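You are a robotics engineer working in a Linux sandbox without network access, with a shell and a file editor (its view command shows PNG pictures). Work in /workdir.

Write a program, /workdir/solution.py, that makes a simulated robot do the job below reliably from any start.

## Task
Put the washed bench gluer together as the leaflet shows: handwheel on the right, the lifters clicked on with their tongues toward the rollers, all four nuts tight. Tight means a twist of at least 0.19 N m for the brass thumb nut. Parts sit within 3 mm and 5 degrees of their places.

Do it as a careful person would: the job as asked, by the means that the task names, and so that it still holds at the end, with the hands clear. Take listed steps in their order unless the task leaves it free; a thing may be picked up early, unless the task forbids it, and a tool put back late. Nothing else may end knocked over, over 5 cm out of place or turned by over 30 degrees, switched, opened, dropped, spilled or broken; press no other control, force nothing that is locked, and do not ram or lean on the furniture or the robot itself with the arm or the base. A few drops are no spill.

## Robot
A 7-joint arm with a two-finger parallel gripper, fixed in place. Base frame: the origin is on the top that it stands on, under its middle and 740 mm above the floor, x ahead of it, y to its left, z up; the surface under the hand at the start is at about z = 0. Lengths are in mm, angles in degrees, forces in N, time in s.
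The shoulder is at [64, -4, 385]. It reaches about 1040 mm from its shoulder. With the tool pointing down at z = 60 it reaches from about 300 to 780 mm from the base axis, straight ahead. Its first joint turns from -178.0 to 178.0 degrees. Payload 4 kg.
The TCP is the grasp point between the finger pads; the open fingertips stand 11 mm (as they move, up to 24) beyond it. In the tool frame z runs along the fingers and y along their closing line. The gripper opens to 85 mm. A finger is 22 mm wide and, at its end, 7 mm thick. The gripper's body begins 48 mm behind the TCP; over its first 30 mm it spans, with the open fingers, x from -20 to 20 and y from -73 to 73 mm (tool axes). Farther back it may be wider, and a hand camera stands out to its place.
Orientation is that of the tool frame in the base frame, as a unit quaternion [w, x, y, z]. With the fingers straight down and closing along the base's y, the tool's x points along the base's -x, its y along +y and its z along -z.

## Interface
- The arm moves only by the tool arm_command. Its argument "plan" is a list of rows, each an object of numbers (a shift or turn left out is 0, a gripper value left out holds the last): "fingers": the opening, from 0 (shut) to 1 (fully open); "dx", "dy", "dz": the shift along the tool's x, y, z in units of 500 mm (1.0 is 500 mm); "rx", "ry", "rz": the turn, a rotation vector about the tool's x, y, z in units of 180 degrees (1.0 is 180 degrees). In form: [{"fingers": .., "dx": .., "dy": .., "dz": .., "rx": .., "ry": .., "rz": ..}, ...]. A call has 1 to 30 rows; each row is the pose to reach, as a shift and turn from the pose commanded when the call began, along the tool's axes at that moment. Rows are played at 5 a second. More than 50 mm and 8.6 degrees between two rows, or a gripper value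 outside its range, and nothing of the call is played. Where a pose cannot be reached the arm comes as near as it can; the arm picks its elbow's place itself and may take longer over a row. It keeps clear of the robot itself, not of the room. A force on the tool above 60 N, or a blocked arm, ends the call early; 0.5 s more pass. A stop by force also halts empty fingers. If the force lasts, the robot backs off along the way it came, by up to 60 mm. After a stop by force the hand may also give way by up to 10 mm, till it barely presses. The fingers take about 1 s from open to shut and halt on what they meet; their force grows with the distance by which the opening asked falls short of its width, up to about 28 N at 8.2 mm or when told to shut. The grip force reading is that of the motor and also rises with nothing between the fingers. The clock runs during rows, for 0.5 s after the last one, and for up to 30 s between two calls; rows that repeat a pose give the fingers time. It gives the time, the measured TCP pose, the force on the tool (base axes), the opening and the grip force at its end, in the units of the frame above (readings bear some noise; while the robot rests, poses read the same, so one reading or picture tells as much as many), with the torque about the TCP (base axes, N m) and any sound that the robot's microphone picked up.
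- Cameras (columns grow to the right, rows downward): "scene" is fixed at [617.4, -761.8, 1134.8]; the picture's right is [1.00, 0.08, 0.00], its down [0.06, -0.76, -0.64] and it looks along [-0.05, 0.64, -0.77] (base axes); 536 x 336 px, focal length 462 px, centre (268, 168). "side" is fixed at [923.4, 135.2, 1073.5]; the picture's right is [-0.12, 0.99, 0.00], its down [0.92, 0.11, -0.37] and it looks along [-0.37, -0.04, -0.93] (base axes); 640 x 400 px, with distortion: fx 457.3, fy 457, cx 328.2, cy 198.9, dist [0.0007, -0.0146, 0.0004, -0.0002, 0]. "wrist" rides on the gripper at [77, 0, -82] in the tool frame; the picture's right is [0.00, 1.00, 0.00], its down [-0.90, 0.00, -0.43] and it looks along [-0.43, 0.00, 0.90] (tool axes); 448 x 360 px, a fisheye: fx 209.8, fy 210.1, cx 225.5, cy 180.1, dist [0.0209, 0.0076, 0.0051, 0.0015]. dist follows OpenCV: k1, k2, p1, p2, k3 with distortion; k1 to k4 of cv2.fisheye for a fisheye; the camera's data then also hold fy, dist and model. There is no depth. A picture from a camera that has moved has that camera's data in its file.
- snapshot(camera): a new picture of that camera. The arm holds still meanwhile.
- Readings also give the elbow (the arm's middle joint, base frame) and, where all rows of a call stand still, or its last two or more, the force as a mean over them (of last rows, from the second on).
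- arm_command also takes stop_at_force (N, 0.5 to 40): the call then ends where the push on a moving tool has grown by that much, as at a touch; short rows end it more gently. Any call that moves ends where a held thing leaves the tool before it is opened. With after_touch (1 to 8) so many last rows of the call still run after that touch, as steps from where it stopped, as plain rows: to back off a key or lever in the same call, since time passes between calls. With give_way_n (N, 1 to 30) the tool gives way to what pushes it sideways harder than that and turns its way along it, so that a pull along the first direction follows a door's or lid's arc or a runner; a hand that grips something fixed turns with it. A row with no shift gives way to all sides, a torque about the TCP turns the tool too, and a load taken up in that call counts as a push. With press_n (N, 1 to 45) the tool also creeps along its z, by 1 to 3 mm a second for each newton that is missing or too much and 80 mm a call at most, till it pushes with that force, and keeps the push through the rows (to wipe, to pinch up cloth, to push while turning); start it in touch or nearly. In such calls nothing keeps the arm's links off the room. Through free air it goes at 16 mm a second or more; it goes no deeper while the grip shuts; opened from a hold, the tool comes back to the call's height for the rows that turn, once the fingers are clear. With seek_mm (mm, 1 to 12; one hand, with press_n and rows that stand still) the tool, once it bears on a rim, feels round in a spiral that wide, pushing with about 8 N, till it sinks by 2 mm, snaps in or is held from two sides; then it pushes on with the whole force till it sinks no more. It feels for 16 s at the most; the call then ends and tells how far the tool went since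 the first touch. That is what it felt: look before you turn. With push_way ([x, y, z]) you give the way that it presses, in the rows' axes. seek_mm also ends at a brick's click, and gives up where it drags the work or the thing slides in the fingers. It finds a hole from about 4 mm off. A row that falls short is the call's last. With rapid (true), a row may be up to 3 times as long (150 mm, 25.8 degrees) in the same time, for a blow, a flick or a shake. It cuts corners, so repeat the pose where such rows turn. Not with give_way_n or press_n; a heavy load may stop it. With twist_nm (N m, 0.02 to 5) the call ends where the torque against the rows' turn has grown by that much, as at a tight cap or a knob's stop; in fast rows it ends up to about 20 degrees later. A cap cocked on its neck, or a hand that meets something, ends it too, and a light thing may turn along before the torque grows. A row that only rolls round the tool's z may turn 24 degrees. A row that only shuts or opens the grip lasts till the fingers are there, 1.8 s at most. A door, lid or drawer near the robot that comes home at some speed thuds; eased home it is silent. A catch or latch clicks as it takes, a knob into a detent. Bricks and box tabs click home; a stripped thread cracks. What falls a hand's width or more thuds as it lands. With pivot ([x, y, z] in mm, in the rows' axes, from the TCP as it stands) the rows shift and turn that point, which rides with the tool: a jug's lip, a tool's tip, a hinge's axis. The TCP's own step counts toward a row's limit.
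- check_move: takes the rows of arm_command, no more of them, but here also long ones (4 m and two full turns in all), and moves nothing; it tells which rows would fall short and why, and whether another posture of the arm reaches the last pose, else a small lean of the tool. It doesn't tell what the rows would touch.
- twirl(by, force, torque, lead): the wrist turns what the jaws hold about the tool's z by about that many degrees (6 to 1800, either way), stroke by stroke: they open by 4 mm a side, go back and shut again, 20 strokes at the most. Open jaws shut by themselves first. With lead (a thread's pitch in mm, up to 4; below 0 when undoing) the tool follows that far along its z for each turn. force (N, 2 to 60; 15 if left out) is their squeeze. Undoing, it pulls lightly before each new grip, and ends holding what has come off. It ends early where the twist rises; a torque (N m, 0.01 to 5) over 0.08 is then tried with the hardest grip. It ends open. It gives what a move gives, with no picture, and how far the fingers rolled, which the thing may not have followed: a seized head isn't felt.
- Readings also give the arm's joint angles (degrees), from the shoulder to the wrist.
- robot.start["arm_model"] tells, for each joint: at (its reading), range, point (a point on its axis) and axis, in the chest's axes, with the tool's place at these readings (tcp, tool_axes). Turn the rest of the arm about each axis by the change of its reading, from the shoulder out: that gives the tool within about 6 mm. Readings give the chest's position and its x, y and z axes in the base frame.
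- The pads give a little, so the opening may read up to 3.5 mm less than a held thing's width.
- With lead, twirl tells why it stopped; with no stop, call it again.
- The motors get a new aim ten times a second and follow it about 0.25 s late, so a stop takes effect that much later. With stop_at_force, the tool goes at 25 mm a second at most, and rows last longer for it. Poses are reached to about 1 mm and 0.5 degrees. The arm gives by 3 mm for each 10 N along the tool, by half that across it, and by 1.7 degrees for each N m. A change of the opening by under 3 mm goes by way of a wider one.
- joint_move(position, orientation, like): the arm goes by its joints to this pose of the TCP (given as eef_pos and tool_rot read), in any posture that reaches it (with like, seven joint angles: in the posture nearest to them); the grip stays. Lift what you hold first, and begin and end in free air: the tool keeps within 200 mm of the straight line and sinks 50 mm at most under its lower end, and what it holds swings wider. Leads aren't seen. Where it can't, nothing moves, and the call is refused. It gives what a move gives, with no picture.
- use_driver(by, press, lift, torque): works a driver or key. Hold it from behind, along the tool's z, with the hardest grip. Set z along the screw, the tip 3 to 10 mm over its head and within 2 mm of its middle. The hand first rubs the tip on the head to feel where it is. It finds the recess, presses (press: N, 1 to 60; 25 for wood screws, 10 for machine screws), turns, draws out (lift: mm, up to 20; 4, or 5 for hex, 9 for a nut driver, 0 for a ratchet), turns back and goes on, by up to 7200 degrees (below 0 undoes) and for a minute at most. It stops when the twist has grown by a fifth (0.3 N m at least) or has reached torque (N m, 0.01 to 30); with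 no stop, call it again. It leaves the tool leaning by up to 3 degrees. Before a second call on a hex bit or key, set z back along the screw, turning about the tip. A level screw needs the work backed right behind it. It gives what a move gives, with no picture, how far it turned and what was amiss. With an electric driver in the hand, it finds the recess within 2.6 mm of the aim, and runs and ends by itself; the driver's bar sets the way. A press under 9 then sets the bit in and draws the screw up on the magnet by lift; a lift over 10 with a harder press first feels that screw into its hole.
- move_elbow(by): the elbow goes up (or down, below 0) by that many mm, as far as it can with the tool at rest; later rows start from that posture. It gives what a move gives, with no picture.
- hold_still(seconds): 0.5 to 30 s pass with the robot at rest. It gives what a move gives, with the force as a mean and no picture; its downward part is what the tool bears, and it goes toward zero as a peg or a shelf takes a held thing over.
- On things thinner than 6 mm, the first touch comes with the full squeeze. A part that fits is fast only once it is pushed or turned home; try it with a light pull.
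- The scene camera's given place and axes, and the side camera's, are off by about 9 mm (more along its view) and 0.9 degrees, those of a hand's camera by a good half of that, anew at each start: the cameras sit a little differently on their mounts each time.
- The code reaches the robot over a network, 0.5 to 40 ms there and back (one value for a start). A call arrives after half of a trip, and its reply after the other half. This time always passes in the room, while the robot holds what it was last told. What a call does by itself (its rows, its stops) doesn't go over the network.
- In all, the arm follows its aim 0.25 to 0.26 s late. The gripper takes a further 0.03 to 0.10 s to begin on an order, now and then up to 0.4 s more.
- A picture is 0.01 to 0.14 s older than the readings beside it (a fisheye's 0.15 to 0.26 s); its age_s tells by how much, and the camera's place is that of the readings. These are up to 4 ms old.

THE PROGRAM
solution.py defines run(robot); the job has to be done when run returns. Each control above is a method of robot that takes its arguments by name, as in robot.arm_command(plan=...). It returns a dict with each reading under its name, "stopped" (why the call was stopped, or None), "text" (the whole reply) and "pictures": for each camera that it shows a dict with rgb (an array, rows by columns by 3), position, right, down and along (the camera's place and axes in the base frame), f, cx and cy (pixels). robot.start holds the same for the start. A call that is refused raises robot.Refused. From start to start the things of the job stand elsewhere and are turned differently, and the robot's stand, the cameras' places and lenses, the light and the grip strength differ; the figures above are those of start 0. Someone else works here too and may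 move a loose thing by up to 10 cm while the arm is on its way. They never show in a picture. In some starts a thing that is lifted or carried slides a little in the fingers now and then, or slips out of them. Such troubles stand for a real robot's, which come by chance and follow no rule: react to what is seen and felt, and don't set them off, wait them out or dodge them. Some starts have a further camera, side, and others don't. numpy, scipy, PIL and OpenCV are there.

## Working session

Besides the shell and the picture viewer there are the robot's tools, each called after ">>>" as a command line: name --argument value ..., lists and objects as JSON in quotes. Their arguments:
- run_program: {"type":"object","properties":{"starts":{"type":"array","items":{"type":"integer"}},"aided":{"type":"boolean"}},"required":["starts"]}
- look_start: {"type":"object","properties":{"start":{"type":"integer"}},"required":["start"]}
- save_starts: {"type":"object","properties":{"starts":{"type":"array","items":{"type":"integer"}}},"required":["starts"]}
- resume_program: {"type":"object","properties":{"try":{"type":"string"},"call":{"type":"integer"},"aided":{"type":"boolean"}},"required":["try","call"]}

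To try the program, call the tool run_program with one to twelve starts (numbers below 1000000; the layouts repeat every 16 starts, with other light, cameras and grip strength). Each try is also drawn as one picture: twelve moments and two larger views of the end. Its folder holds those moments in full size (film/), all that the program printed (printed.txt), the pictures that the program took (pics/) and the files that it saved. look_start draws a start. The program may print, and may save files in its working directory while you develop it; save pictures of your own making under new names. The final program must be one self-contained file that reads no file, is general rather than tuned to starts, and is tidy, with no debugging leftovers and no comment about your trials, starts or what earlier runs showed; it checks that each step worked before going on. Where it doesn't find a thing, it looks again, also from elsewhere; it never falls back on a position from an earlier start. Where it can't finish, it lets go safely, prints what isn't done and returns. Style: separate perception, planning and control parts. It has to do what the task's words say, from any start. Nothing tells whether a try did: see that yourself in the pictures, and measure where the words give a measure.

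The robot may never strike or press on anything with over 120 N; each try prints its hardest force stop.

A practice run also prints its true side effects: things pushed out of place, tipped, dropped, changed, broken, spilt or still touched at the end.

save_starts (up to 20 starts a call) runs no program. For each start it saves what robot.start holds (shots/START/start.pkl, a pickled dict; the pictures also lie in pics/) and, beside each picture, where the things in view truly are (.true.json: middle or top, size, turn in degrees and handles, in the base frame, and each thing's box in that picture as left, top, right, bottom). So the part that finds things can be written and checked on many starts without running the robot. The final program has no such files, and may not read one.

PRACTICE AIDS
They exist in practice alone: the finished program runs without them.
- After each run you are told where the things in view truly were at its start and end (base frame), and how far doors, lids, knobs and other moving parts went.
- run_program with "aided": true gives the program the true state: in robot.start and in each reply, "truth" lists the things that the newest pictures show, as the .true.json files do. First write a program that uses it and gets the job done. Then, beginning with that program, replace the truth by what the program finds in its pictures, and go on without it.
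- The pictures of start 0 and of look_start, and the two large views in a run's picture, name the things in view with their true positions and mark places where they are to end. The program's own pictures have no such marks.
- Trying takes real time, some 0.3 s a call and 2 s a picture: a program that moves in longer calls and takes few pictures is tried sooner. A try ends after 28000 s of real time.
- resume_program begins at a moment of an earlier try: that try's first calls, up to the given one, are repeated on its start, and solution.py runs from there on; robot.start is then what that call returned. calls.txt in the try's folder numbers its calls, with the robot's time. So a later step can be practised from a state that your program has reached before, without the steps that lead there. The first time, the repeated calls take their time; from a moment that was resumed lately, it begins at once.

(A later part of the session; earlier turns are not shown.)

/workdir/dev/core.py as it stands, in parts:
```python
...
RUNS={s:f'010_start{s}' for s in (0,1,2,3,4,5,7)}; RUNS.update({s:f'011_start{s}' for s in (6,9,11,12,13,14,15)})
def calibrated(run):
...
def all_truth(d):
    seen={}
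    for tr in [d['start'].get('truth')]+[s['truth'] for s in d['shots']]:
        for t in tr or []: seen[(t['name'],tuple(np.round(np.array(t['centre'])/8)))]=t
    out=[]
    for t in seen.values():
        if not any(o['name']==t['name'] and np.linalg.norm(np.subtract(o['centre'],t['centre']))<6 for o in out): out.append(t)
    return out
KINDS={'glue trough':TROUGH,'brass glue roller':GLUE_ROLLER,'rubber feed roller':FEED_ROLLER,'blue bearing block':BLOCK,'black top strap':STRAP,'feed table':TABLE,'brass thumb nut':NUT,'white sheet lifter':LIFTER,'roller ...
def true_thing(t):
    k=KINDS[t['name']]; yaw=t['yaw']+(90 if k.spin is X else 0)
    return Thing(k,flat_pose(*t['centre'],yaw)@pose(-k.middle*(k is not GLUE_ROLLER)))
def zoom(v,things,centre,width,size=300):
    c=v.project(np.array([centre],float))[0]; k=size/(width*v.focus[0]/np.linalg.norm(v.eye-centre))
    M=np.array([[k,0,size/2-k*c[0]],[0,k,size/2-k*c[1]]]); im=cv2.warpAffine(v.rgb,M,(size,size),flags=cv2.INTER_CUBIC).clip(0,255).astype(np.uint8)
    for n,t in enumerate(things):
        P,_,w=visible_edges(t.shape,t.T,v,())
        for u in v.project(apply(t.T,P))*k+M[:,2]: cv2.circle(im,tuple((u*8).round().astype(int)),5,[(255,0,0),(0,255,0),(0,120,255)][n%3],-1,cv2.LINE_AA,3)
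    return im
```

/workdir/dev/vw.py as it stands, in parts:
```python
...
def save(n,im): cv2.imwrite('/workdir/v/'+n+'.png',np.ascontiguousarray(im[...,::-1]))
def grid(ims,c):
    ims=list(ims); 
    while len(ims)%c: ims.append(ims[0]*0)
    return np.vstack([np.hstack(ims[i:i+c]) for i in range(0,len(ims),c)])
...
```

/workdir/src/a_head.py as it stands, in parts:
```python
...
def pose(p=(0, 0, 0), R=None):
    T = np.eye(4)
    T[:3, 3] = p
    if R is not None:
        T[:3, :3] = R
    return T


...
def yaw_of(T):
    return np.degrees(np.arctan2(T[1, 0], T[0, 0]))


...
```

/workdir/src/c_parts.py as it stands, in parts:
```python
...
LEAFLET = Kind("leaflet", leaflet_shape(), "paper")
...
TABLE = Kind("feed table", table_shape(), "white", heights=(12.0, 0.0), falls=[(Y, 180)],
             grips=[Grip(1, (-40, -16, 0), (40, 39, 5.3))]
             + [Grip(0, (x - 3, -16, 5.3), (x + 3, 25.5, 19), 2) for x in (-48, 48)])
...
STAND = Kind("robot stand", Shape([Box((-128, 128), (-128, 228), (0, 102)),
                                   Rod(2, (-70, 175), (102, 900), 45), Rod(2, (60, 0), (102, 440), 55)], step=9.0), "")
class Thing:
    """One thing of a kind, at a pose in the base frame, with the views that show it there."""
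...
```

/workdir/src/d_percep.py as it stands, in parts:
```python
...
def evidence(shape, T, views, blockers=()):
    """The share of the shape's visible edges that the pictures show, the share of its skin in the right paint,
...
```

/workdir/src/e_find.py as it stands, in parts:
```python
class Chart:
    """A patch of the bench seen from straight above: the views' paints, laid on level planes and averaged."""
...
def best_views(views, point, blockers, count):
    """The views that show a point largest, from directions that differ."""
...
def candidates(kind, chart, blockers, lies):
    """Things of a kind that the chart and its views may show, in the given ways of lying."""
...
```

```bash
cd /workdir && cat src/e_find.py src/g_plan.py src/i_control.py
```

```text
class Chart:
    """A patch of the bench seen from straight above: the views' paints, laid on level planes and averaged."""

    def __init__(self, views, origin, half, cell, blockers=()):
        self.views, self.origin, self.cell, self.layers = views, origin, cell, {}
        self.grid = np.stack(np.meshgrid(*[np.arange(-h, h + cell / 2, cell) for h in half]), -1)
        self.clear = [(v.clear * np.prod([1 - v.silhouette(b.shape.solids, b.T, 0) for b in blockers], 0))
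                      .astype(np.float32) for v in views]

    def layer(self, paint, z):
        if (paint, z) not in self.layers:
            P = apply(self.origin, np.dstack([self.grid, np.full(self.grid.shape[:2], z)]))
            total, weight = 0.0, 1e-3
            for view, clear in zip(self.views, self.clear):
                uv, off = view.project(P), view.eye - P
                span = np.linalg.norm(off, axis=-1)
                w = sample(clear, uv) * (view.focus[0] / span) ** 2 * (off[..., 2] / span) ** 2
                total, weight = total + w * sample(view.paints[paint], uv), weight + w
            self.layers[paint, z] = (total / weight).astype(np.float32)
        return self.layers[paint, z]

    def best_places(self, paint, stencil, yaws, count, apart, least):
        """The level poses at which a stencil (points with weights) answers best to a paint."""
        P, weights = stencil
        r = int(np.linalg.norm(P[:, :2], axis=1).max() / self.cell) + 1
        answers = []
        for yaw in yaws:
            ij = ((P @ turn_about(Z, yaw).T)[:, :2] / self.cell).round().astype(int) + r
            answer = 0.0
            for z in np.unique(P[:, 2]):
                kernel, on = np.zeros((2 * r + 1,) * 2, np.float32), P[:, 2] == z
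                np.add.at(kernel, (ij[on, 1], ij[on, 0]), weights[on])
                answer = answer + cv2.filter2D(self.layer(paint, z), -1, kernel, borderType=cv2.BORDER_CONSTANT)
            answers.append(answer)
        answers = np.array(answers)
        best, places = answers.max(0), []
        while len(places) < count and best.max() > least:
            i, j = np.unravel_index(best.argmax(), best.shape)
            places.append(self.origin @ flat_pose(*self.grid[i, j], 0, yaws[answers[:, i, j].argmax()]))
            best[np.linalg.norm(self.grid - self.grid[i, j], axis=-1) < apart] = -1
        return places


def outline_stencil(kind, lie, cell, rim):
    """Points with positive weight over the thing's footprint and with negative weight just around it."""
    painted = Shape([s for s in kind.shape.solids if s.paint == kind.paint], step=8.0)
    corners = apply(lie, painted.corners)
    low, high = corners.min(0), corners.max(0)
    step = 0.7 * cell
    x, y = np.meshgrid(*[np.arange(low[i] - rim - step / 2, high[i] + rim + step, step) for i in (0, 1)])
    P = np.c_[x.ravel(), y.ravel(), np.full(x.size, round(0.4 * low[2] + 0.6 * min(high[2], 40)))]
    back = inverse(lie)
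    inside = painted.hides(apply(back, 1e5 * Z), apply(back, P - 100 * Z), 0.0)
    gap = cv2.distanceTransform((~inside).reshape(x.shape).astype(np.uint8), cv2.DIST_L2, 3).ravel() * step
    around = (gap > cell) & (gap <= rim + cell)
    weights = inside / inside.sum() - 0.8 * around / around.sum()
    return P[weights != 0], weights[weights != 0]


def leaflet_stencil():
    def sheet(xs, zs):
        return np.array([(x, -96 + z * 151 / 265, z) for x in xs for z in zs])
    heights = (25.0, 90.0, 170.0, 240.0)
    on = sheet(np.linspace(-200, 200, 21), heights)
    off = np.vstack([sheet((-250, -235, 235, 250), heights), sheet(np.linspace(-200, 200, 9), (290.0,)),
                     [(x, -115, 0) for x in np.linspace(-200, 200, 9)]])
    return np.vstack([on, off]), np.r_[np.full(len(on), 1 / len(on)), np.full(len(off), -0.8 / len(off))]


def guess_frames(views, centre, half):
    """Rough level poses of the frame, the likeliest first; each may be turned by half a turn."""
    stencil = outline_stencil(FRAME, np.eye(4), 6.0, 40.0)
    chart = Chart(views, flat_pose(*centre[:2]), (half, half), 6.0)
    return chart.best_places("grey", stencil, np.arange(0, 180, 4.0), 4, 120, 0.25)


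def sight_frame(view, T):
    """The frame near T as one view shows it, while the camera's mounting is not yet known well."""
    tries = []
    for rise in (0, -8, 8):
        U = slide_to_fit(FRAME.shape, shifted(T, rise * Z), view, level_shifts(22, 2.0))
        U = fit_pose(FRAME.shape, U, [view], (10, 10, 10, 2, 2, 4), reaches=(5, 4, 3, 2, 1.5, 1.5))
        tries.append(Thing(FRAME, U, evidence(FRAME.shape, U, [view])[0], [view]))
        if tries[-1].score > 0.72:
            break
    return max(tries, key=lambda t: t.score)


def find_frame(view, centre):
    """The frame anywhere around centre, or None."""
    tries = [sight_frame(view, guess @ flat_pose(0, -8, 0, yaw) @ pose(8 * Y))
             for guess in guess_frames([view], centre, 330)[:2] for yaw in (0, 180)]
    return max((t for t in tries if t.score > 0.55), key=lambda t: t.score, default=None)


def solve_mount(sightings, offset):
    """The hand camera's mounting error and the frame's level pose that explain all sightings of the frame."""
    P = FRAME.shape.points[::len(FRAME.shape.points) // 40]
    marks = []
    for sighting in sightings:
        view, W = sighting.views[0], apply(sighting.T, P)
        seen = view.sees(W)
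        marks.append((view, P[seen], view.project(W[seen])))

    def unpack(x):
        return pose(x[:3], turn(np.radians(x[3:6]))), flat_pose(*x[6:])

    def misfit(x):
        mount, T = unpack(x)
        off = [(v.project(apply(T, Q), shifted(v.given, offset) @ mount) - uv).ravel() for v, Q, uv in marks]
        return np.concatenate(off + [x[:3] / 15, x[3:6] / 1.5, x[8:9] / 0.15])

    T = sightings[0].T
    return unpack(least_squares(misfit, np.r_[np.zeros(6), T[:2, 3], 0, yaw_of(T)], loss="soft_l1", f_scale=0.5).x)


def find_leaflet(views, frame):
    """The leaflet's stand behind the frame, or None."""
    chart = Chart(views, frame.T @ pose(300 * Y), (560, 340), 10.0)
    tries = []
    for T in chart.best_places("paper", leaflet_stencil(), np.arange(-44, 45, 4.0), 3, 50, 0.1):
        T = fit_pose(LEAFLET.shape, T, views, (20, 20, 0, 0, 0, 6), [frame], reaches=(8, 6, 4, 3, 2, 2))
        tries.append(Thing(LEAFLET, T, evidence(LEAFLET.shape, T, views, [frame])[0]))
    return max(tries, key=lambda t: t.score, default=None)


def bench_tone_around(view, frame):
    P = apply(frame.T, [(x, y, 0) for x in range(-250, 251, 6) for y in range(-160, 131, 6)])
    return bench_tone(sample(view.rgb, view.project(P[view.sees(P, [frame])])))


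def best_views(views, point, blockers, count):
    """The views that show a point largest, from directions that differ."""
    merit = {v: v.focus[0] / np.linalg.norm(v.eye - point) * unit(v.eye - point)[2]
             for v in views if v.sees(point[None], blockers)[0]}
    chosen = []
    while merit and len(chosen) < count:
        chosen.append(max(merit, key=merit.get))
        seen_from = unit(chosen[-1].eye - point)
        merit = {v: m * (0.6 + 0.4 * ramp(degrees_apart(unit(v.eye - point), seen_from), 0, 30))
                 for v, m in merit.items() if v is not chosen[-1]}
    return chosen


def judge(kind, T, views, blockers):
    """How well the pictures bear out a thing at T, from 0 to 1."""
    edges, paint, shown = evidence(kind.shape, T, views, blockers)
    return edges * ramp(paint, 0.05, 0.55) * ramp(shown, 0.1, 0.35)


def fit_thing(kind, T, views, blockers, loose=False):
    """The thing near T that fits the views best; it keeps its height and lean unless loose."""
    slack = (6, 6, 6, 6, 6, 8) if loose else (6, 6, 0.3, 0.2, 0.2, 8)
    T = fit_pose(kind.shape, T, views, slack, blockers, (4, 3, 2.5, 2, 1.5, 1.5), pivot=kind.middle)
    return Thing(kind, T, judge(kind, T, views, blockers), views)


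@functools.lru_cache(maxsize=None)
def stencil_for(kind, lie, cell):
    return outline_stencil(kind, kind.lies[lie], cell, 7.0)


def candidates(kind, chart, blockers, lies):
    """Things of a kind that the chart and its views may show, in the given ways of lying."""
    length = np.ptp(kind.shape.corners[:, :2], axis=0).max()
    for lie in lies:
        round_ = kind.spin is Z and lie == 0
        yaws = [0.0] if round_ else np.linspace(0, 180, int(np.clip(length / 5, 12, 30)), endpoint=False)
        stencil = stencil_for(kind, lie, chart.cell)
        for place in chart.best_places(kind.paint, stencil, yaws, kind.count + 3, 0.5 * length, 0.15):
            views = best_views(chart.views, apply(place, 10 * Z), blockers, 3)
            turns = (0,) if lie == 0 and kind.turns_alike else (0, 180)
            tries = [fit_thing(kind, place @ flat_pose(0, 0, z - kind.heights[0], yaw) @ kind.lies[lie], views, blockers)
                     for yaw in turns for z in kind.heights]
            best = max(tries, key=lambda t: t.score)
            if 0.15 < best.score < 0.7 and len(views) > 1:
                freed = max((fit_thing(kind, t.T, views, blockers, True) for t in tries), key=lambda t: t.score)
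                best = freed if freed.score > best.score + 0.08 else best
            yield best


# ==================================================================== planning

class Trouble(Exception):
    """A step did not go as it should."""


def gap(shape, T, thing, horizon):
    """The least distance between a shape at T and a thing, up to horizon."""
    into = inverse(thing.T) @ T
    low, high = thing.shape.low - horizon, thing.shape.high + horizon
    corners = apply(into, shape.corners)
    if (corners.min(0) > high).any() or (corners.max(0) < low).any():
        return horizon
    P = apply(into, shape.hull)
    P = P[((P > low) & (P < high)).all(1)]
    if not len(P):
        return horizon
    Q = apply(inverse(into), thing.shape.hull)
    Q = Q[((Q > shape.low - horizon) & (Q < shape.high + horizon)).all(1)]
    return min(thing.shape.clearance(P).min(), shape.clearance(Q).min(initial=horizon))


class Reach:
    """What the arm reaches with its elbow up.

    A tool pose has six coordinates here, in which straight lines keep the joints in range: the wrist's bearing
    and radius about the first joint, the TCP's height, the tool's lean (two) and its roll.
    """

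    DOWN = np.diag([1.0, -1.0, -1.0])
    NEAREST, FARTHEST, MOST_ROLL, MOST_BEND = 258.0, 722.0, np.radians(163), 108.0

    def __init__(self, start):
        model = start["arm_model"]
        points = np.array(model["point"] + [model["tcp"]]) + start["chest position"]
        self.shoulder = np.r_[points[0, :2], points[1, 2]]
        self.upper, self.fore, self.hand = np.linalg.norm(np.diff(points[1::2], axis=0), axis=1)

    def wrist(self, T):
        return T[:3, 3] - self.hand * T[:3, 2]

    def coordinates(self, T):
        off = self.wrist(T) - self.shoulder
        bearing = np.arctan2(off[1], off[0])
        R = turn(-bearing * Z) @ T[:3, :3]
        lean = unit([R[1, 2], -R[0, 2], 0]) * np.arccos(np.clip(-R[2, 2], -1, 1))
        x = turn(-lean) @ R[:, 0]
        return np.array([bearing, np.hypot(off[0], off[1]), T[2, 3], lean[0], lean[1], np.arctan2(x[1], x[0])])

    def pose_at(self, coordinates):
        """The pose with these coordinates, drawn in or pushed out to where the wrist can be."""
        bearing, radius, height, lean_x, lean_y, roll = coordinates
        R = turn(bearing * Z) @ turn((lean_x, lean_y, 0)) @ turn(roll * Z) @ self.DOWN
        rise = height - self.hand * R[2, 2] - self.shoulder[2]
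        radius = np.clip(radius, *np.sqrt(np.maximum(np.square([self.NEAREST - 4, self.FARTHEST + 3]) - rise ** 2, 0)))
        return pose(self.shoulder + (radius * np.cos(bearing), radius * np.sin(bearing), rise) + self.hand * R[:, 2], R)

    def elbow(self, T):
        off = self.wrist(T) - self.shoulder
        span = np.linalg.norm(off)
        along = (self.upper ** 2 - self.fore ** 2 + span ** 2) / (2 * span)
        up = unit(Z - off * off[2] / span ** 2)
        return self.shoulder + along * off / span + np.sqrt(max(self.upper ** 2 - along ** 2, 0)) * up

    def strain(self, T):
        """A cost that grows toward the arm's limits, and is infinite beyond them."""
        span = np.linalg.norm(self.wrist(T) - self.shoulder)
        if not self.NEAREST <= span <= self.FARTHEST:
            return np.inf
        bearing, _, _, sideways, _, roll = self.coordinates(T)
        bend = degrees_apart(unit(self.wrist(T) - self.elbow(T)), T[:3, 2])
        spare = np.degrees(self.MOST_ROLL - abs(roll) - 0.6 * abs(sideways))
        if spare < 0 or bend > self.MOST_BEND or abs(bearing) > 2.6:
            return np.inf
        return 3 * ramp(spare, 35, 0) + 2 * ramp(span, self.FARTHEST - 25, self.FARTHEST) + 2 * ramp(span, 290, 258)

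    def joints(self, T):
        """Roughly the joint angles at T."""
        bearing, *_, roll = np.degrees(self.coordinates(T))
        upper, fore = unit(self.elbow(T) - self.shoulder), unit(self.wrist(T) - self.elbow(T))
        slopes = [np.degrees(np.arctan2(d @ turn_about(Z, bearing)[:, 0], d[2])) for d in (upper, fore, T[:3, 2])]
        bends = (np.diff(slopes) + 180) % 360 - 180
        return [float(a) for a in (bearing, slopes[0], 0, bends[0], 0, bends[1], roll)]

    def links(self, T):
        """Points along the upper arm and the forearm."""
        elbow = self.elbow(T)
        return np.vstack([np.linspace(self.shoulder, elbow, 8)[3:], np.linspace(elbow, self.wrist(T), 8)])


class Space:
    """The free room among some things on the bench, for the hand and what it carries."""

    LINK_RADIUS = 58.0

    def __init__(self, reach, things, level):
        self.reach, self.things, self.level = reach, things, level

    def room(self, shape, T, horizon):
        least = min(horizon, apply(T, shape.corners)[:, 2].min() - self.level)
        return min([least] + [gap(shape, T, thing, horizon) for thing in self.things])

    def arm_room(self, T, opening, horizon, load=None):
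        """The least gap around the hand, the arm, and a load given as (shape, pose in the tool frame)."""
        least, links = self.room(hand_shape(opening), T, horizon), self.reach.links(T)
        for thing in self.things:
            if thing.kind in (LEAFLET, STAND):
                least = min(least, thing.shape.clearance(apply(inverse(thing.T), links)).min() - self.LINK_RADIUS)
        return least if load is None else min(least, self.room(load[0], T @ load[1], horizon))

    def leg(self, a, b):
        steps = np.abs(b - a) / (25 / max(a[1], b[1]), 25, 25, 0.08, 0.08, 0.12)
        return [self.reach.pose_at(s) for s in np.linspace(a, b, int(np.linalg.norm(steps)) + 2)[1:]]

    def route(self, A, B, opening, load=None, last_joint=0.0):
        """Poses that lead from A to B: up, across at the lowest free height, and down.  None if there is no way."""
        a, b = self.reach.coordinates(A), self.reach.coordinates(B)
        a[5] += 2 * np.pi * round((np.radians(last_joint) - a[5]) / (2 * np.pi))
        rooms = [self.arm_room(T, opening, 30.0, load) - 2.0 for T in (A, B)]
        if distance(A, B) < 25 and angle_between(A, B) < 10 and abs(a[5] - b[5]) < 1:
            return [B]
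        for margin in (22.0, 10.0, 3.0):
            for height in np.arange(min(a[2], b[2]), max(a[2], b[2], 420) + 30, 30):
                over_a, over_b = (np.r_[s[:2], max(s[2], height), s[3:]] for s in (a, b))
                legs = (self.leg(a, over_a), self.leg(over_a, over_b), self.leg(over_b, b))
                needs = (min(margin, rooms[0]), margin, min(margin, rooms[1]))
                if all(self.arm_room(T, opening, margin, load) >= needs[i] for i in (1, 0, 2) for T in legs[i]):
                    return sum(legs, [])[:-1] + [B]
        return None

    def viewpoints(self, target, span, now, shun=(), lean=None):
        """Tool poses from which the hand camera looks at target, the handiest first.

        shun: directions of view to keep away from.  lean: the wished lean of the tool, sideways and inward.
        """
        here, off = self.reach.coordinates(now), target - self.reach.shoulder
        leans = [(0, inward) for inward in (0, -12, 12, -25, 25, -40)] + ([lean] if lean else [])
        options = []
        for tilt, roll, far in itertools.product(leans, range(-150, 151, 25), (1.0, 1.25, 1.6)):
            R = (turn(np.arctan2(off[1], off[0]) * Z) @ turn(np.radians([*tilt, 0])) @ turn_about(Z, roll)
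                 @ self.reach.DOWN @ CAMERA_MOUNT[:3, :3])
            T = pose(target - far * span * R[:, 2], R) @ inverse(CAMERA_MOUNT)
            cost = (self.reach.strain(T) + 0.15 * np.linalg.norm(np.subtract(tilt, lean or 0)) + 25 * (far - 1)
                    + abs(np.radians(roll) - here[5]) + 0.25 * max(degrees_apart(R[:, 2], -Z) - 30, 0)
                    + sum(12 * ramp(degrees_apart(R[:, 2], d), 40, 0) for d in shun))
            if np.isfinite(cost):
                options.append((cost, T))
        tall = [t for t in self.things if t.kind in (LEAFLET, STAND)]
        for _, T in sorted(options, key=lambda option: option[0]):
            eye = apply(T, CAMERA_MOUNT[:3, 3])
            hidden = any(t.shape.hides(apply(inverse(t.T), eye), apply(inverse(t.T), [target]))[0] for t in tall)
            if not hidden and self.arm_room(T, 85, 30.0) >= 27.0:
                yield T


# ===================================================================== control

class Arm:
    """Moves the robot, and keeps its newest readings."""

    FULL_OPENING, CLEAR_HEIGHT = 85.0, 390.0

    def __init__(self, robot):
        self.robot, self.reach = robot, Reach(robot.start)
        self.note(robot.start)

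    def note(self, reply):
        w, x, y, z = reply["tool_rot"]
        self.T = pose(reply["eef_pos"], Rotation.from_quat([x, y, z, w]).as_matrix())
        self.opening, self.force = reply["gripper_width"], np.array(reply["force"])
        self.reply, self.stopped = reply, reply["stopped"]

    def call(self, control, **arguments):
        try:
            self.note(getattr(self.robot, control)(**arguments))
        except self.robot.Refused as refusal:
            raise Trouble(f"the robot refused {control}: {refusal}") from None

    def rows(self, poses, opening=None):
        plan, spin = [], np.zeros(3)
        for T in poses:
            step = inverse(self.T) @ T
            short = rotvec_of(step[:3, :3])
            spin = min(short, short - 2 * np.pi * unit(short), key=lambda r: np.linalg.norm(r - spin))
            values = np.r_[step[:3, 3] / 500, spin / np.pi]
            plan.append(dict(zip(("dx", "dy", "dz", "rx", "ry", "rz"), map(float, values))))
            if opening is not None:
                plan[-1]["fingers"] = float(np.clip(opening / self.FULL_OPENING, 0, 1))
        return plan

    def can_follow(self, path):
        """Asks the robot whether it would get through these poses."""
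        keep = np.unique(np.linspace(0, len(path) - 1, 30).round().astype(int))
        try:
            return not self.robot.check_move(plan=self.rows([path[i] for i in keep])).get("would fall short")
        except self.robot.Refused:
            return True

    def follow(self, path, speed=45.0, opening=None, **options):
        """Goes through the poses at speed (mm a row), starting and stopping softly.  False if it was stopped."""
        path = [self.T] + list(path)
        rate = min(8.0, speed / 3)
        effort = np.cumsum([0] + [max(distance(A, B) / speed, angle_between(A, B) / rate, 1e-6)
                                  for A, B in zip(path, path[1:])])
        calls = int(effort[-1] / 20) + 1
        for start in np.arange(calls) * effort[-1] / calls:
            count = int(effort[-1] / calls + 1) + (4 if speed > 8 else 0)
            pace = np.minimum(np.minimum(np.arange(count) + 1, (count - np.arange(count)) * 0.7), 3 if speed > 8 else 0.7)
            marks = np.interp(start + np.cumsum(pace) / pace.sum() * effort[-1] / calls, effort, np.arange(len(path)))
            poses = [between(path[i], path[i + 1], m - i) for m in marks for i in [min(int(m), len(path) - 2)]]
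            self.call("arm_command", plan=self.rows(poses, opening), **options)
            if self.stopped or distance(self.T, poses[-1]) > 12:
                return False
        return True

    def feel(self, T, force, speed=4.0):
        """Goes straight to T, or until it touches something.  False if it did."""
        return self.follow([T], speed, stop_at_force=force)

    def settle(self, T, tolerance, tries=4):
        """Corrects the pose by small steps till the readings are within tolerance."""
        for _ in range(tries):
            if distance(self.T, T) < tolerance and angle_between(self.T, T) < 0.3:
                break
            self.call("arm_command", plan=self.rows([between(self.T, T, 0.5), between(self.T, T, 0.85)]))

    def set_fingers(self, opening):
        self.call("arm_command", plan=self.rows([self.T] * 3, opening))

    def elbow_off(self):
        return np.linalg.norm(self.reach.elbow(self.T) - self.reply["elbow"])

    def raise_elbow(self):
        """Brings the elbow back over the arm, since the plans count on that."""
        if 70 < self.elbow_off() < 200:
            self.call("move_elbow", by=float(max(self.reach.elbow(self.T)[2] - self.reply["elbow"][2], 0) + 5))

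    def unwind(self, B):
        """Changes to the elbow-up posture, high over everything, and ends above B."""
        here, there = self.reach.coordinates(self.T), self.reach.coordinates(B)
        height = self.CLEAR_HEIGHT
        if here[2] < height:
            self.follow([self.reach.pose_at(np.r_[here[:2], z, here[3:]]) for z in np.linspace(here[2], height, 8)[1:]])
        if self.T[2, 3] < height - 40:
            raise Trouble("the arm cannot rise to change its posture")
        T = self.reach.pose_at((there[0], np.clip(there[1], 380, 600), height, 0, 0, there[5]))
        x, y, z, w = map(float, Rotation.from_matrix(T[:3, :3]).as_quat())
        self.call("joint_move", position=T[:3, 3].tolist(), orientation=[w, x, y, z], like=self.reach.joints(T))

    def travel(self, B, space, opening, load=None, speed=45.0):
        """Goes to B through free room.  With a load the grip stays as it is."""
        self.raise_elbow()
        for attempt in range(2):
            path = space.route(self.T, B, max(opening, self.opening), load, self.reply["joint angles"][6])
            if path is None:
                raise Trouble("there is no free way for the hand")
            if (attempt or self.elbow_off() < 200) and self.can_follow(path):
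                if not self.follow(path, speed, None if load else opening):
                    raise Trouble(f"the arm stopped on its way: {self.stopped}")
                return self.raise_elbow()
            if not attempt:
                self.unwind(B)
        raise Trouble("the place is out of the arm's reach")

    def picture(self, camera="wrist"):
        return self.robot.snapshot(camera=camera)["pictures"][camera]
```

```bash
cd /workdir && cat dev/core.py dev/rec.py dev/e5.py dev/t5.py dev/t6.py; ls runs
```

```text
import glob, pickle, json, time, sys, os
os.environ['OMP_NUM_THREADS']='1'; os.environ['OPENBLAS_NUM_THREADS']='1'
for _f in sorted(glob.glob('/workdir/src/*.py')): exec(compile(open(_f).read(),_f,'exec'))
np.set_printoptions(suppress=True,precision=2,linewidth=170)
from vw import save, grid
def draw(view,things,scale=1.0,color=(255,40,0),im=None):
    if im is None: im=cv2.resize(view.rgb.astype(np.uint8),None,fx=scale,fy=scale,interpolation=cv2.INTER_CUBIC)
    for t in things:
        P,_,w=visible_edges(t.shape,t.T,view,())
        for u in (view.project(apply(t.T,P))+.5)*scale-.5: cv2.circle(im,tuple((u*8).round().astype(int)),4,color,-1,cv2.LINE_AA,3)
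    return im
def truths(s):
    seen={}
    for f in glob.glob(f'/workdir/shots/{s}/pics/*.true.json'):
        for t in json.load(open(f))['things']: seen[(t['name'],tuple(t['centre']))]=t
    return list(seen.values())
def load(run):
    d=pickle.load(open(f'/workdir/runs/{run}/shots.pkl','rb'))
    V=[]
    for s in d['shots']:
        v=View(s['pic'],s['last']['gripper_width'] if s['cam']=='wrist' else None); v.tag=s['tag']; v.shot=s; V.append(v)
    return d,V
RUNS={s:f'010_start{s}' for s in (0,1,2,3,4,5,7)}; RUNS.update({s:f'011_start{s}' for s in (6,9,11,12,13,14,15)})
def calibrated(run):
    d,V=load(run); cache=f'/workdir/runs/{run}/cal.pkl'
    if os.path.exists(cache): T,mount,offset,tone=pickle.load(open(cache,'rb'))
    else:
        start=[View(p,85 if c=='wrist' else None) for c,p in d['start']['pictures'].items()]
        F=find_frame(V[0],guess_frames(start,(300,0),800)[0][:3,3]); tone=bench_tone_around(V[0],F)
        offset=np.median([np.array(v.shot['last']['eef_pos'])-v.tool[:3,3] for v in V],0)
        S=[F]; mount,T=solve_mount(S,offset)
        for v in V[2:]+V[1:2]:
            v.correct(mount,offset,5)
            if evidence(FRAME.shape,T,[v])[2]<.6: continue
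            f=sight_frame(v,T)
            if f.score>.6: S.append(f); mount,T=solve_mount(S,offset)
            else: print('weak',v.tag,f.score)
        pickle.dump((T,mount,offset,tone),open(cache,'wb'))
    for v in V: v.bench=tone; v.correct(mount,offset)
    return d,V,Thing(FRAME,T),mount,offset
def all_truth(d):
    seen={}
    for tr in [d['start'].get('truth')]+[s['truth'] for s in d['shots']]:
        for t in tr or []: seen[(t['name'],tuple(np.round(np.array(t['centre'])/8)))]=t
    out=[]
    for t in seen.values():
        if not any(o['name']==t['name'] and np.linalg.norm(np.subtract(o['centre'],t['centre']))<6 for o in out): out.append(t)
    return out
KINDS={'glue trough':TROUGH,'brass glue roller':GLUE_ROLLER,'rubber feed roller':FEED_ROLLER,'blue bearing block':BLOCK,'black top strap':STRAP,'feed table':TABLE,'brass thumb nut':NUT,'white sheet lifter':LIFTER,'roller rest':ROLLER_REST,'feed table rest':TABLE_REST,'leaflet':LEAFLET}
def true_thing(t):
    k=KINDS[t['name']]; yaw=t['yaw']+(90 if k.spin is X else 0)
    return Thing(k,flat_pose(*t['centre'],yaw)@pose(-k.middle*(k is not GLUE_ROLLER)))
def zoom(v,things,centre,width,size=300):
    c=v.project(np.array([centre],float))[0]; k=size/(width*v.focus[0]/np.linalg.norm(v.eye-centre))
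    M=np.array([[k,0,size/2-k*c[0]],[0,k,size/2-k*c[1]]]); im=cv2.warpAffine(v.rgb,M,(size,size),flags=cv2.INTER_CUBIC).clip(0,255).astype(np.uint8)
    for n,t in enumerate(things):
        P,_,w=visible_edges(t.shape,t.T,v,())
        for u in v.project(apply(t.T,P))*k+M[:,2]: cv2.circle(im,tuple((u*8).round().astype(int)),5,[(255,0,0),(0,255,0),(0,120,255)][n%3],-1,cv2.LINE_AA,3)
    return im


# ---- dev recorder
import pickle, time, os, sys, traceback
np.set_printoptions(suppress=True, precision=2, linewidth=170)
class Rec:
    def __init__(s, robot, verbose=True):
        s._r = robot; s.start = robot.start; s.Refused = robot.Refused; s.n = 0; s.shots = []; s.last = robot.start; s.verbose = verbose; s.tag = ''
    def __getattr__(s, name):
        f = getattr(s._r, name)
        def g(**kw):
            s.n += 1
            r = f(**kw)
            if name == 'snapshot':
                s.shots.append(dict(n=s.n, tag=s.tag, cam=kw['camera'], pic=r['pictures'][kw['camera']], truth=r.get('truth'), last={k: v for k, v in s.last.items() if k not in ('pictures', 'truth')}))
            elif name == 'check_move':
                if r.get('would fall short'): print(f'   [{s.n}] check:', r['text'][:400])
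            else:
                s.last = r
                extra = [l for l in r['text'].split('\n') if not l.startswith(('clock', 'eef_pos', 'tool_rot', 'force', 'wrist_torque', 'gripper_width', 'grip_force', 'joint angles', 'elbow', 'chest', 'joints allow', 'truth'))]
                if s.verbose or r['stopped'] or extra:
                    print(f"   [{s.n}] {name[:8]} {len(kw.get('plan', []))} { {k: v for k, v in kw.items() if k != 'plan'} } t={r['clock']} p={r['eef_pos']} f={r['force']} w={r['gripper_width']} q={[round(x) for x in r['joint angles']]}", ' | '.join(extra)[:420])
            return r
        return g


def run(robot):
    out = sys.stdout; sys.stdout = open('log.txt', 'w', buffering=1)
    r = Rec(robot, False); arm = Arm(r); t0 = time.time()
    start = [View(p, arm.opening if c == 'wrist' else None) for c, p in robot.start['pictures'].items()]
    guess = guess_frames(start, (300, 0), 800)[0]
    things = [Thing(STAND, np.eye(4))]
    space = Space(arm.reach, things, 270.0); tone = None
    def look(target, span, shun=(), lean=None):
        for k, T in enumerate(itertools.islice(space.viewpoints(np.asarray(target, float), span, arm.T, shun, lean), 3)):
            try:
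                arm.travel(T, space, 85)
            except Trouble as e:
                print('trouble', e); continue
            print('look', r.tag, k, 'err', round(distance(arm.T, T), 1), 'coords', np.degrees(arm.reach.coordinates(T))[[0, 3, 4, 5]].round(), 'elbow off', arm.elbow_off().round(), np.round(arm.reply['joint angles']), np.round(arm.reach.joints(T)))
            return View(arm.picture(), arm.opening, tone)
        print('no view', target)
    try:
        r.tag = 'high'
        v = look(guess[:3, 3], 450)
        F = find_frame(v, guess[:3, 3]); tone = bench_tone_around(v, F)
        things.append(F)
        r.tag = 'leaf'
        v2 = look(apply(F.T, (0, 270, 120)), 380)
        L = find_leaflet([v, v2], F)
        things.append(L)
        assert L.score > .3
        space.level = 0.0
        shun = []
        for lean in [(0, 0), (16, -8), (0, -25), (-16, -8)]:
            r.tag = 'cal'
            v = look(apply(F.T, (0, 0, 30)), 240, shun, lean)
            if v: shun.append(v.pose[:3, 2])
        for x, y in [(-190, 60), (-340, -80), (-150, -130), (170, -130), (370, -110), (370, 60), (190, 60)]:
            r.tag = f'survey {x} {y}'
            look(apply(F.T, (x, y, 0)), 270)
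    except Exception:
        traceback.print_exc(file=sys.stdout)
    pickle.dump(dict(shots=r.shots, start=robot.start), open('shots.pkl', 'wb'))
    sys.stdout = out
    print('frame', F.T[:3, 3], yaw_of(F.T), F.score, 'leaflet', L.T[:3, 3], yaw_of(L.T), L.score, 'real', time.time() - t0, r.n)
from core import *
for s,run in RUNS.items():
    if s%2!=int(sys.argv[1]): continue
    t0=time.time(); d,V,F,mount,offset=calibrated(run); t1=time.time()
    C=[v for v in V if evidence(FRAME.shape,F.T,[v])[2]>.6]
    T=F.T;res=[]
    for v in C:
        T1=fit_pose(FRAME.shape,T,[v],(3,3,.01,.01,.01,1),reaches=(2,1.5,1.5)); res.append(np.r_[(T1-T)[:2,3],(yaw_of(T1)-yaw_of(T)+180)%360-180])
    print(s,len(C),T[:3,3],round(yaw_of(T),2),'mount',mount[:3,3],np.degrees(rotvec_of(mount[:3,:3])),'res',np.std(res,0),np.abs(res).max(0),round(t1-t0,1))
from core import *
res=[]
for s in map(int,sys.argv[1:]):
    d,V,F,mount,offset=calibrated(RUNS[s]); t0=time.time()
    TT=[true_thing(t) for t in all_truth(d) if t['name'] in KINDS]
    blockers=[F,Thing(STAND,np.eye(4))]+[t for t in TT if t.kind is LEAFLET]
    chart=Chart(V,F.T@pose((0,-30,0)),(620,330),2.5,blockers)
    line=[]
    for kind in (ROLLER_REST,TABLE_REST)+PARTS:
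        t1=time.time(); C=list(candidates(kind,chart,blockers,[0])); good=[];bad=[]
        for t in [t for t in TT if t.kind is kind]:
            mid=t.middle
            m=[c for c in C if np.linalg.norm((c.T[:3,3] if kind is GLUE_ROLLER else c.middle)-(t.T[:3,3] if kind is GLUE_ROLLER else t.middle))<10]
            if not m: good.append('MISS'); continue
            c=max(m,key=lambda c:c.score); C=[o for o in C if o not in m]
            a=(yaw_of(c.T)-yaw_of(t.T)+180)%360-180
            if kind.turns_alike or kind is GLUE_ROLLER: a=(a+90)%180-90
            if kind is NUT: a=0
            e=np.linalg.norm((c.T[:3,3] if kind is GLUE_ROLLER else c.middle)-(t.T[:3,3] if kind is GLUE_ROLLER else t.middle))
            good.append(f'{c.score:.2f}'+(f'(e{e:.0f} a{a:.0f})' if e>2.5 or abs(a)>3 else ''))
        line.append(f"{kind.name.split()[-1]}: {' '.join(good)} /{max([c.score for c in C]+[0]):.2f}")
    print(s,' | '.join(line),round(time.time()-t0,1),flush=True)
002_start1
003_start0
004_start0
005_start0
006_start0
007_start0
008_start1
008_start3
008_start4
009_start1
009_start4
010_start0
010_start1
010_start2
010_start3
010_start4
010_start5
010_start6
010_start7
011_start11
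011_start12
011_start13
011_start14
011_start15
011_start6
011_start9
```

View /workdir/start0/pics/000_side.png

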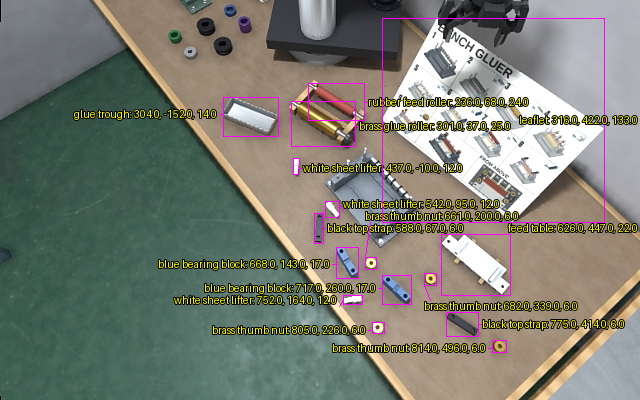

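```bash
cd /workdir/dev && cat > t7.py <<'EOF'
from core import *
ims=[]
for s in map(int,sys.argv[1:]):
    d,V,F,mount,offset=calibrated(RUNS[s]); t0=time.time()
    TT=[true_thing(t) for t in all_truth(d) if t['name'] in KINDS]
    blockers=[F,Thing(STAND,np.eye(4))]+[t for t in TT if t.kind is LEAFLET]
    chart=Chart(V,F.T@pose((0,-30,0)),(620,330),2.5,blockers)
    t=[t for t in TT if t.kind is TABLE][0]
    C=list(candidates(TABLE,chart,blockers,[0]))
    c=min(C,key=lambda c:np.linalg.norm(c.middle-t.middle))
    vs=best_views(V,t.middle,blockers,3)
    print(s,t.middle,yaw_of(t.T),'cand',c.middle,round(yaw_of(c.T)),round(c.score,2),evidence(TABLE.shape,c.T,vs,blockers),[round(k.score,2) for k in C])
    ims+=[zoom(v,[t,c],t.middle,260,300) for v in vs[:2]]
save(grid(ims,4))
EOF
python t7.py 3 4 5 9 11 13 14 15; cat vw.py
```

```text
3 [327. 205.  10.] -31.0 cand [130.07 380.31   9.4 ] 45 0.19 (np.float64(0.17121624526105), np.float64(0.5664906271123636), np.float64(0.9999999999968521)) [np.float64(0.17), np.float64(0.2), np.float64(0.19), np.float64(0.36)]
4 [652. 401.  22.] 12.0 cand [627.26 396.67  21.43] -168 0.38 (np.float64(0.38439554689369093), np.float64(0.8762013631372628), np.float64(0.9978670406092031)) [np.float64(0.4), np.float64(0.38), np.float64(0.1), np.float64(0.27)]
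5 [708. 327.  22.] -133.0 cand [690.06 308.45  21.81] 47 0.39 (np.float64(0.37663648704934183), np.float64(0.8097556376219952), np.float64(0.9999999999975355)) [np.float64(0.42), np.float64(0.15), np.float64(0.39), np.float64(0.19)]
9 [  5. 364.  10.] 9.0 cand [ 35.17 368.84   9.31] -171 0.35 (np.float64(0.34542820116475575), np.float64(0.761746977409083), np.float64(0.9979068786338253)) [np.float64(0.2), np.float64(0.27), np.float64(0.3), np.float64(0.35)]
11 [ 59. 292.  10.] 173.0 cand [ 72.03 289.63  11.69] 173 0.4 (np.float64(0.40133963492837194), np.float64(0.9166020601565106), np.float64(0.9999999999973398)) [np.float64(0.35), np.float64(0.23), np.float64(0.4), np.float64(0.22)]
13 [ 94. 325.  18.] 9.0 cand [ 82.57 323.48  18.13] 9 0.43 (np.float64(0.4326237235814076), np.float64(0.9076301568352672), np.float64(0.9999999999975323)) [np.float64(0.43), np.float64(0.27), np.float64(0.41), np.float64(0.25)]
14 [ 263. -155.   22.] 72.0 cand [ 254.96 -178.59   21.48] -108 0.35 (np.float64(0.3493608028512147), np.float64(0.8577192941198672), np.float64(0.9999999999975451)) [np.float64(0.4), np.float64(0.35), np.float64(0.13), np.float64(0.13)]
15 [641. 154.  22.] -43.0 cand [923.25 453.05   9.36] -45 0.23 (np.float64(0.22229664360386817), np.float64(0.4789802822209071), np.float64(0.9999999999968264)) [np.float64(0.26), np.float64(0.51), np.float64(0.23), np.float64(0.14)]
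import pickle, cv2, numpy as np, sys
def rays(pic, uv):
    uv=np.asarray(uv,float).reshape(-1,2)
    x=(uv[:,0]-pic['cx'])/pic['f']; y=(uv[:,1]-pic['cy'])/pic.get('fy',pic['f'])
    if pic.get('model')=='fisheye':
        k=pic['dist']; td=np.hypot(x,y)+1e-12; t=td.copy()
        for _ in range(10): t=td/(1+k[0]*t**2+k[1]*t**4+k[2]*t**6+k[3]*t**8)
        d=np.c_[x/td*np.sin(t),y/td*np.sin(t),np.cos(t)]
    else:
        d=np.c_[x,y,np.ones_like(x)]
    return d@np.array([pic['right'],pic['down'],pic['along']])
def proj(pic,P):
    Q=(np.asarray(P,float)-pic['position'])@np.array([pic['right'],pic['down'],pic['along']]).T
    if pic.get('model')=='fisheye':
        k=pic['dist']; r=np.hypot(Q[...,0],Q[...,1])+1e-12; t=np.arctan2(r,Q[...,2])
        s=t*(1+k[0]*t**2+k[1]*t**4+k[2]*t**6+k[3]*t**8)/r
    else: s=1/Q[...,2]
    return np.stack([Q[...,0]*s*pic['f']+pic['cx'],Q[...,1]*s*pic.get('fy',pic['f'])+pic['cy']],-1)
def warp(pic,o,u,v,w,h,res):
    a,b=np.meshgrid((np.arange(int(w*res))+.5)/res-w/2,(np.arange(int(h*res))+.5)/res-h/2)
    P=np.asarray(o)+a[...,None]*np.asarray(u)+b[...,None]*np.asarray(v)
    m=proj(pic,P).astype(np.float32)
    return cv2.remap(pic['rgb'],m[...,0],m[...,1],cv2.INTER_CUBIC)
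def save(n,im): cv2.imwrite('/workdir/v/'+n+'.png',np.ascontiguousarray(im[...,::-1]))
def grid(ims,c):
    ims=list(ims); 
    while len(ims)%c: ims.append(ims[0]*0)
    return np.vstack([np.hstack(ims[i:i+c]) for i in range(0,len(ims),c)])
def vcam(pic,tgt,width,size=(500,400),up=(0,0,1)):
    """pinhole re-rendering centred on tgt; width in mm at tgt"""
    d=np.asarray(tgt,float)-pic['position']; L=np.linalg.norm(d); d/=L
    r=np.cross(d,up); r/=np.linalg.norm(r); dn=np.cross(d,r)
    res=size[0]/width
    return warp(pic,tgt,r,dn,size[0]/res+1e-6,size[1]/res+1e-6,res)Traceback (most recent call last):
  File "/workdir/dev/t7.py", line 14, in <module>
    save(grid(ims,4))
    ~~~~^^^^^^^^^^^^^
TypeError: save() missing 1 required positional argument: 'im'
```

```bash
cd /workdir/dev && sed -i "s/save(grid/save('a',grid/" t7.py && python t7.py 3 4 5 15 >/dev/null
```

```text
(no output)
```

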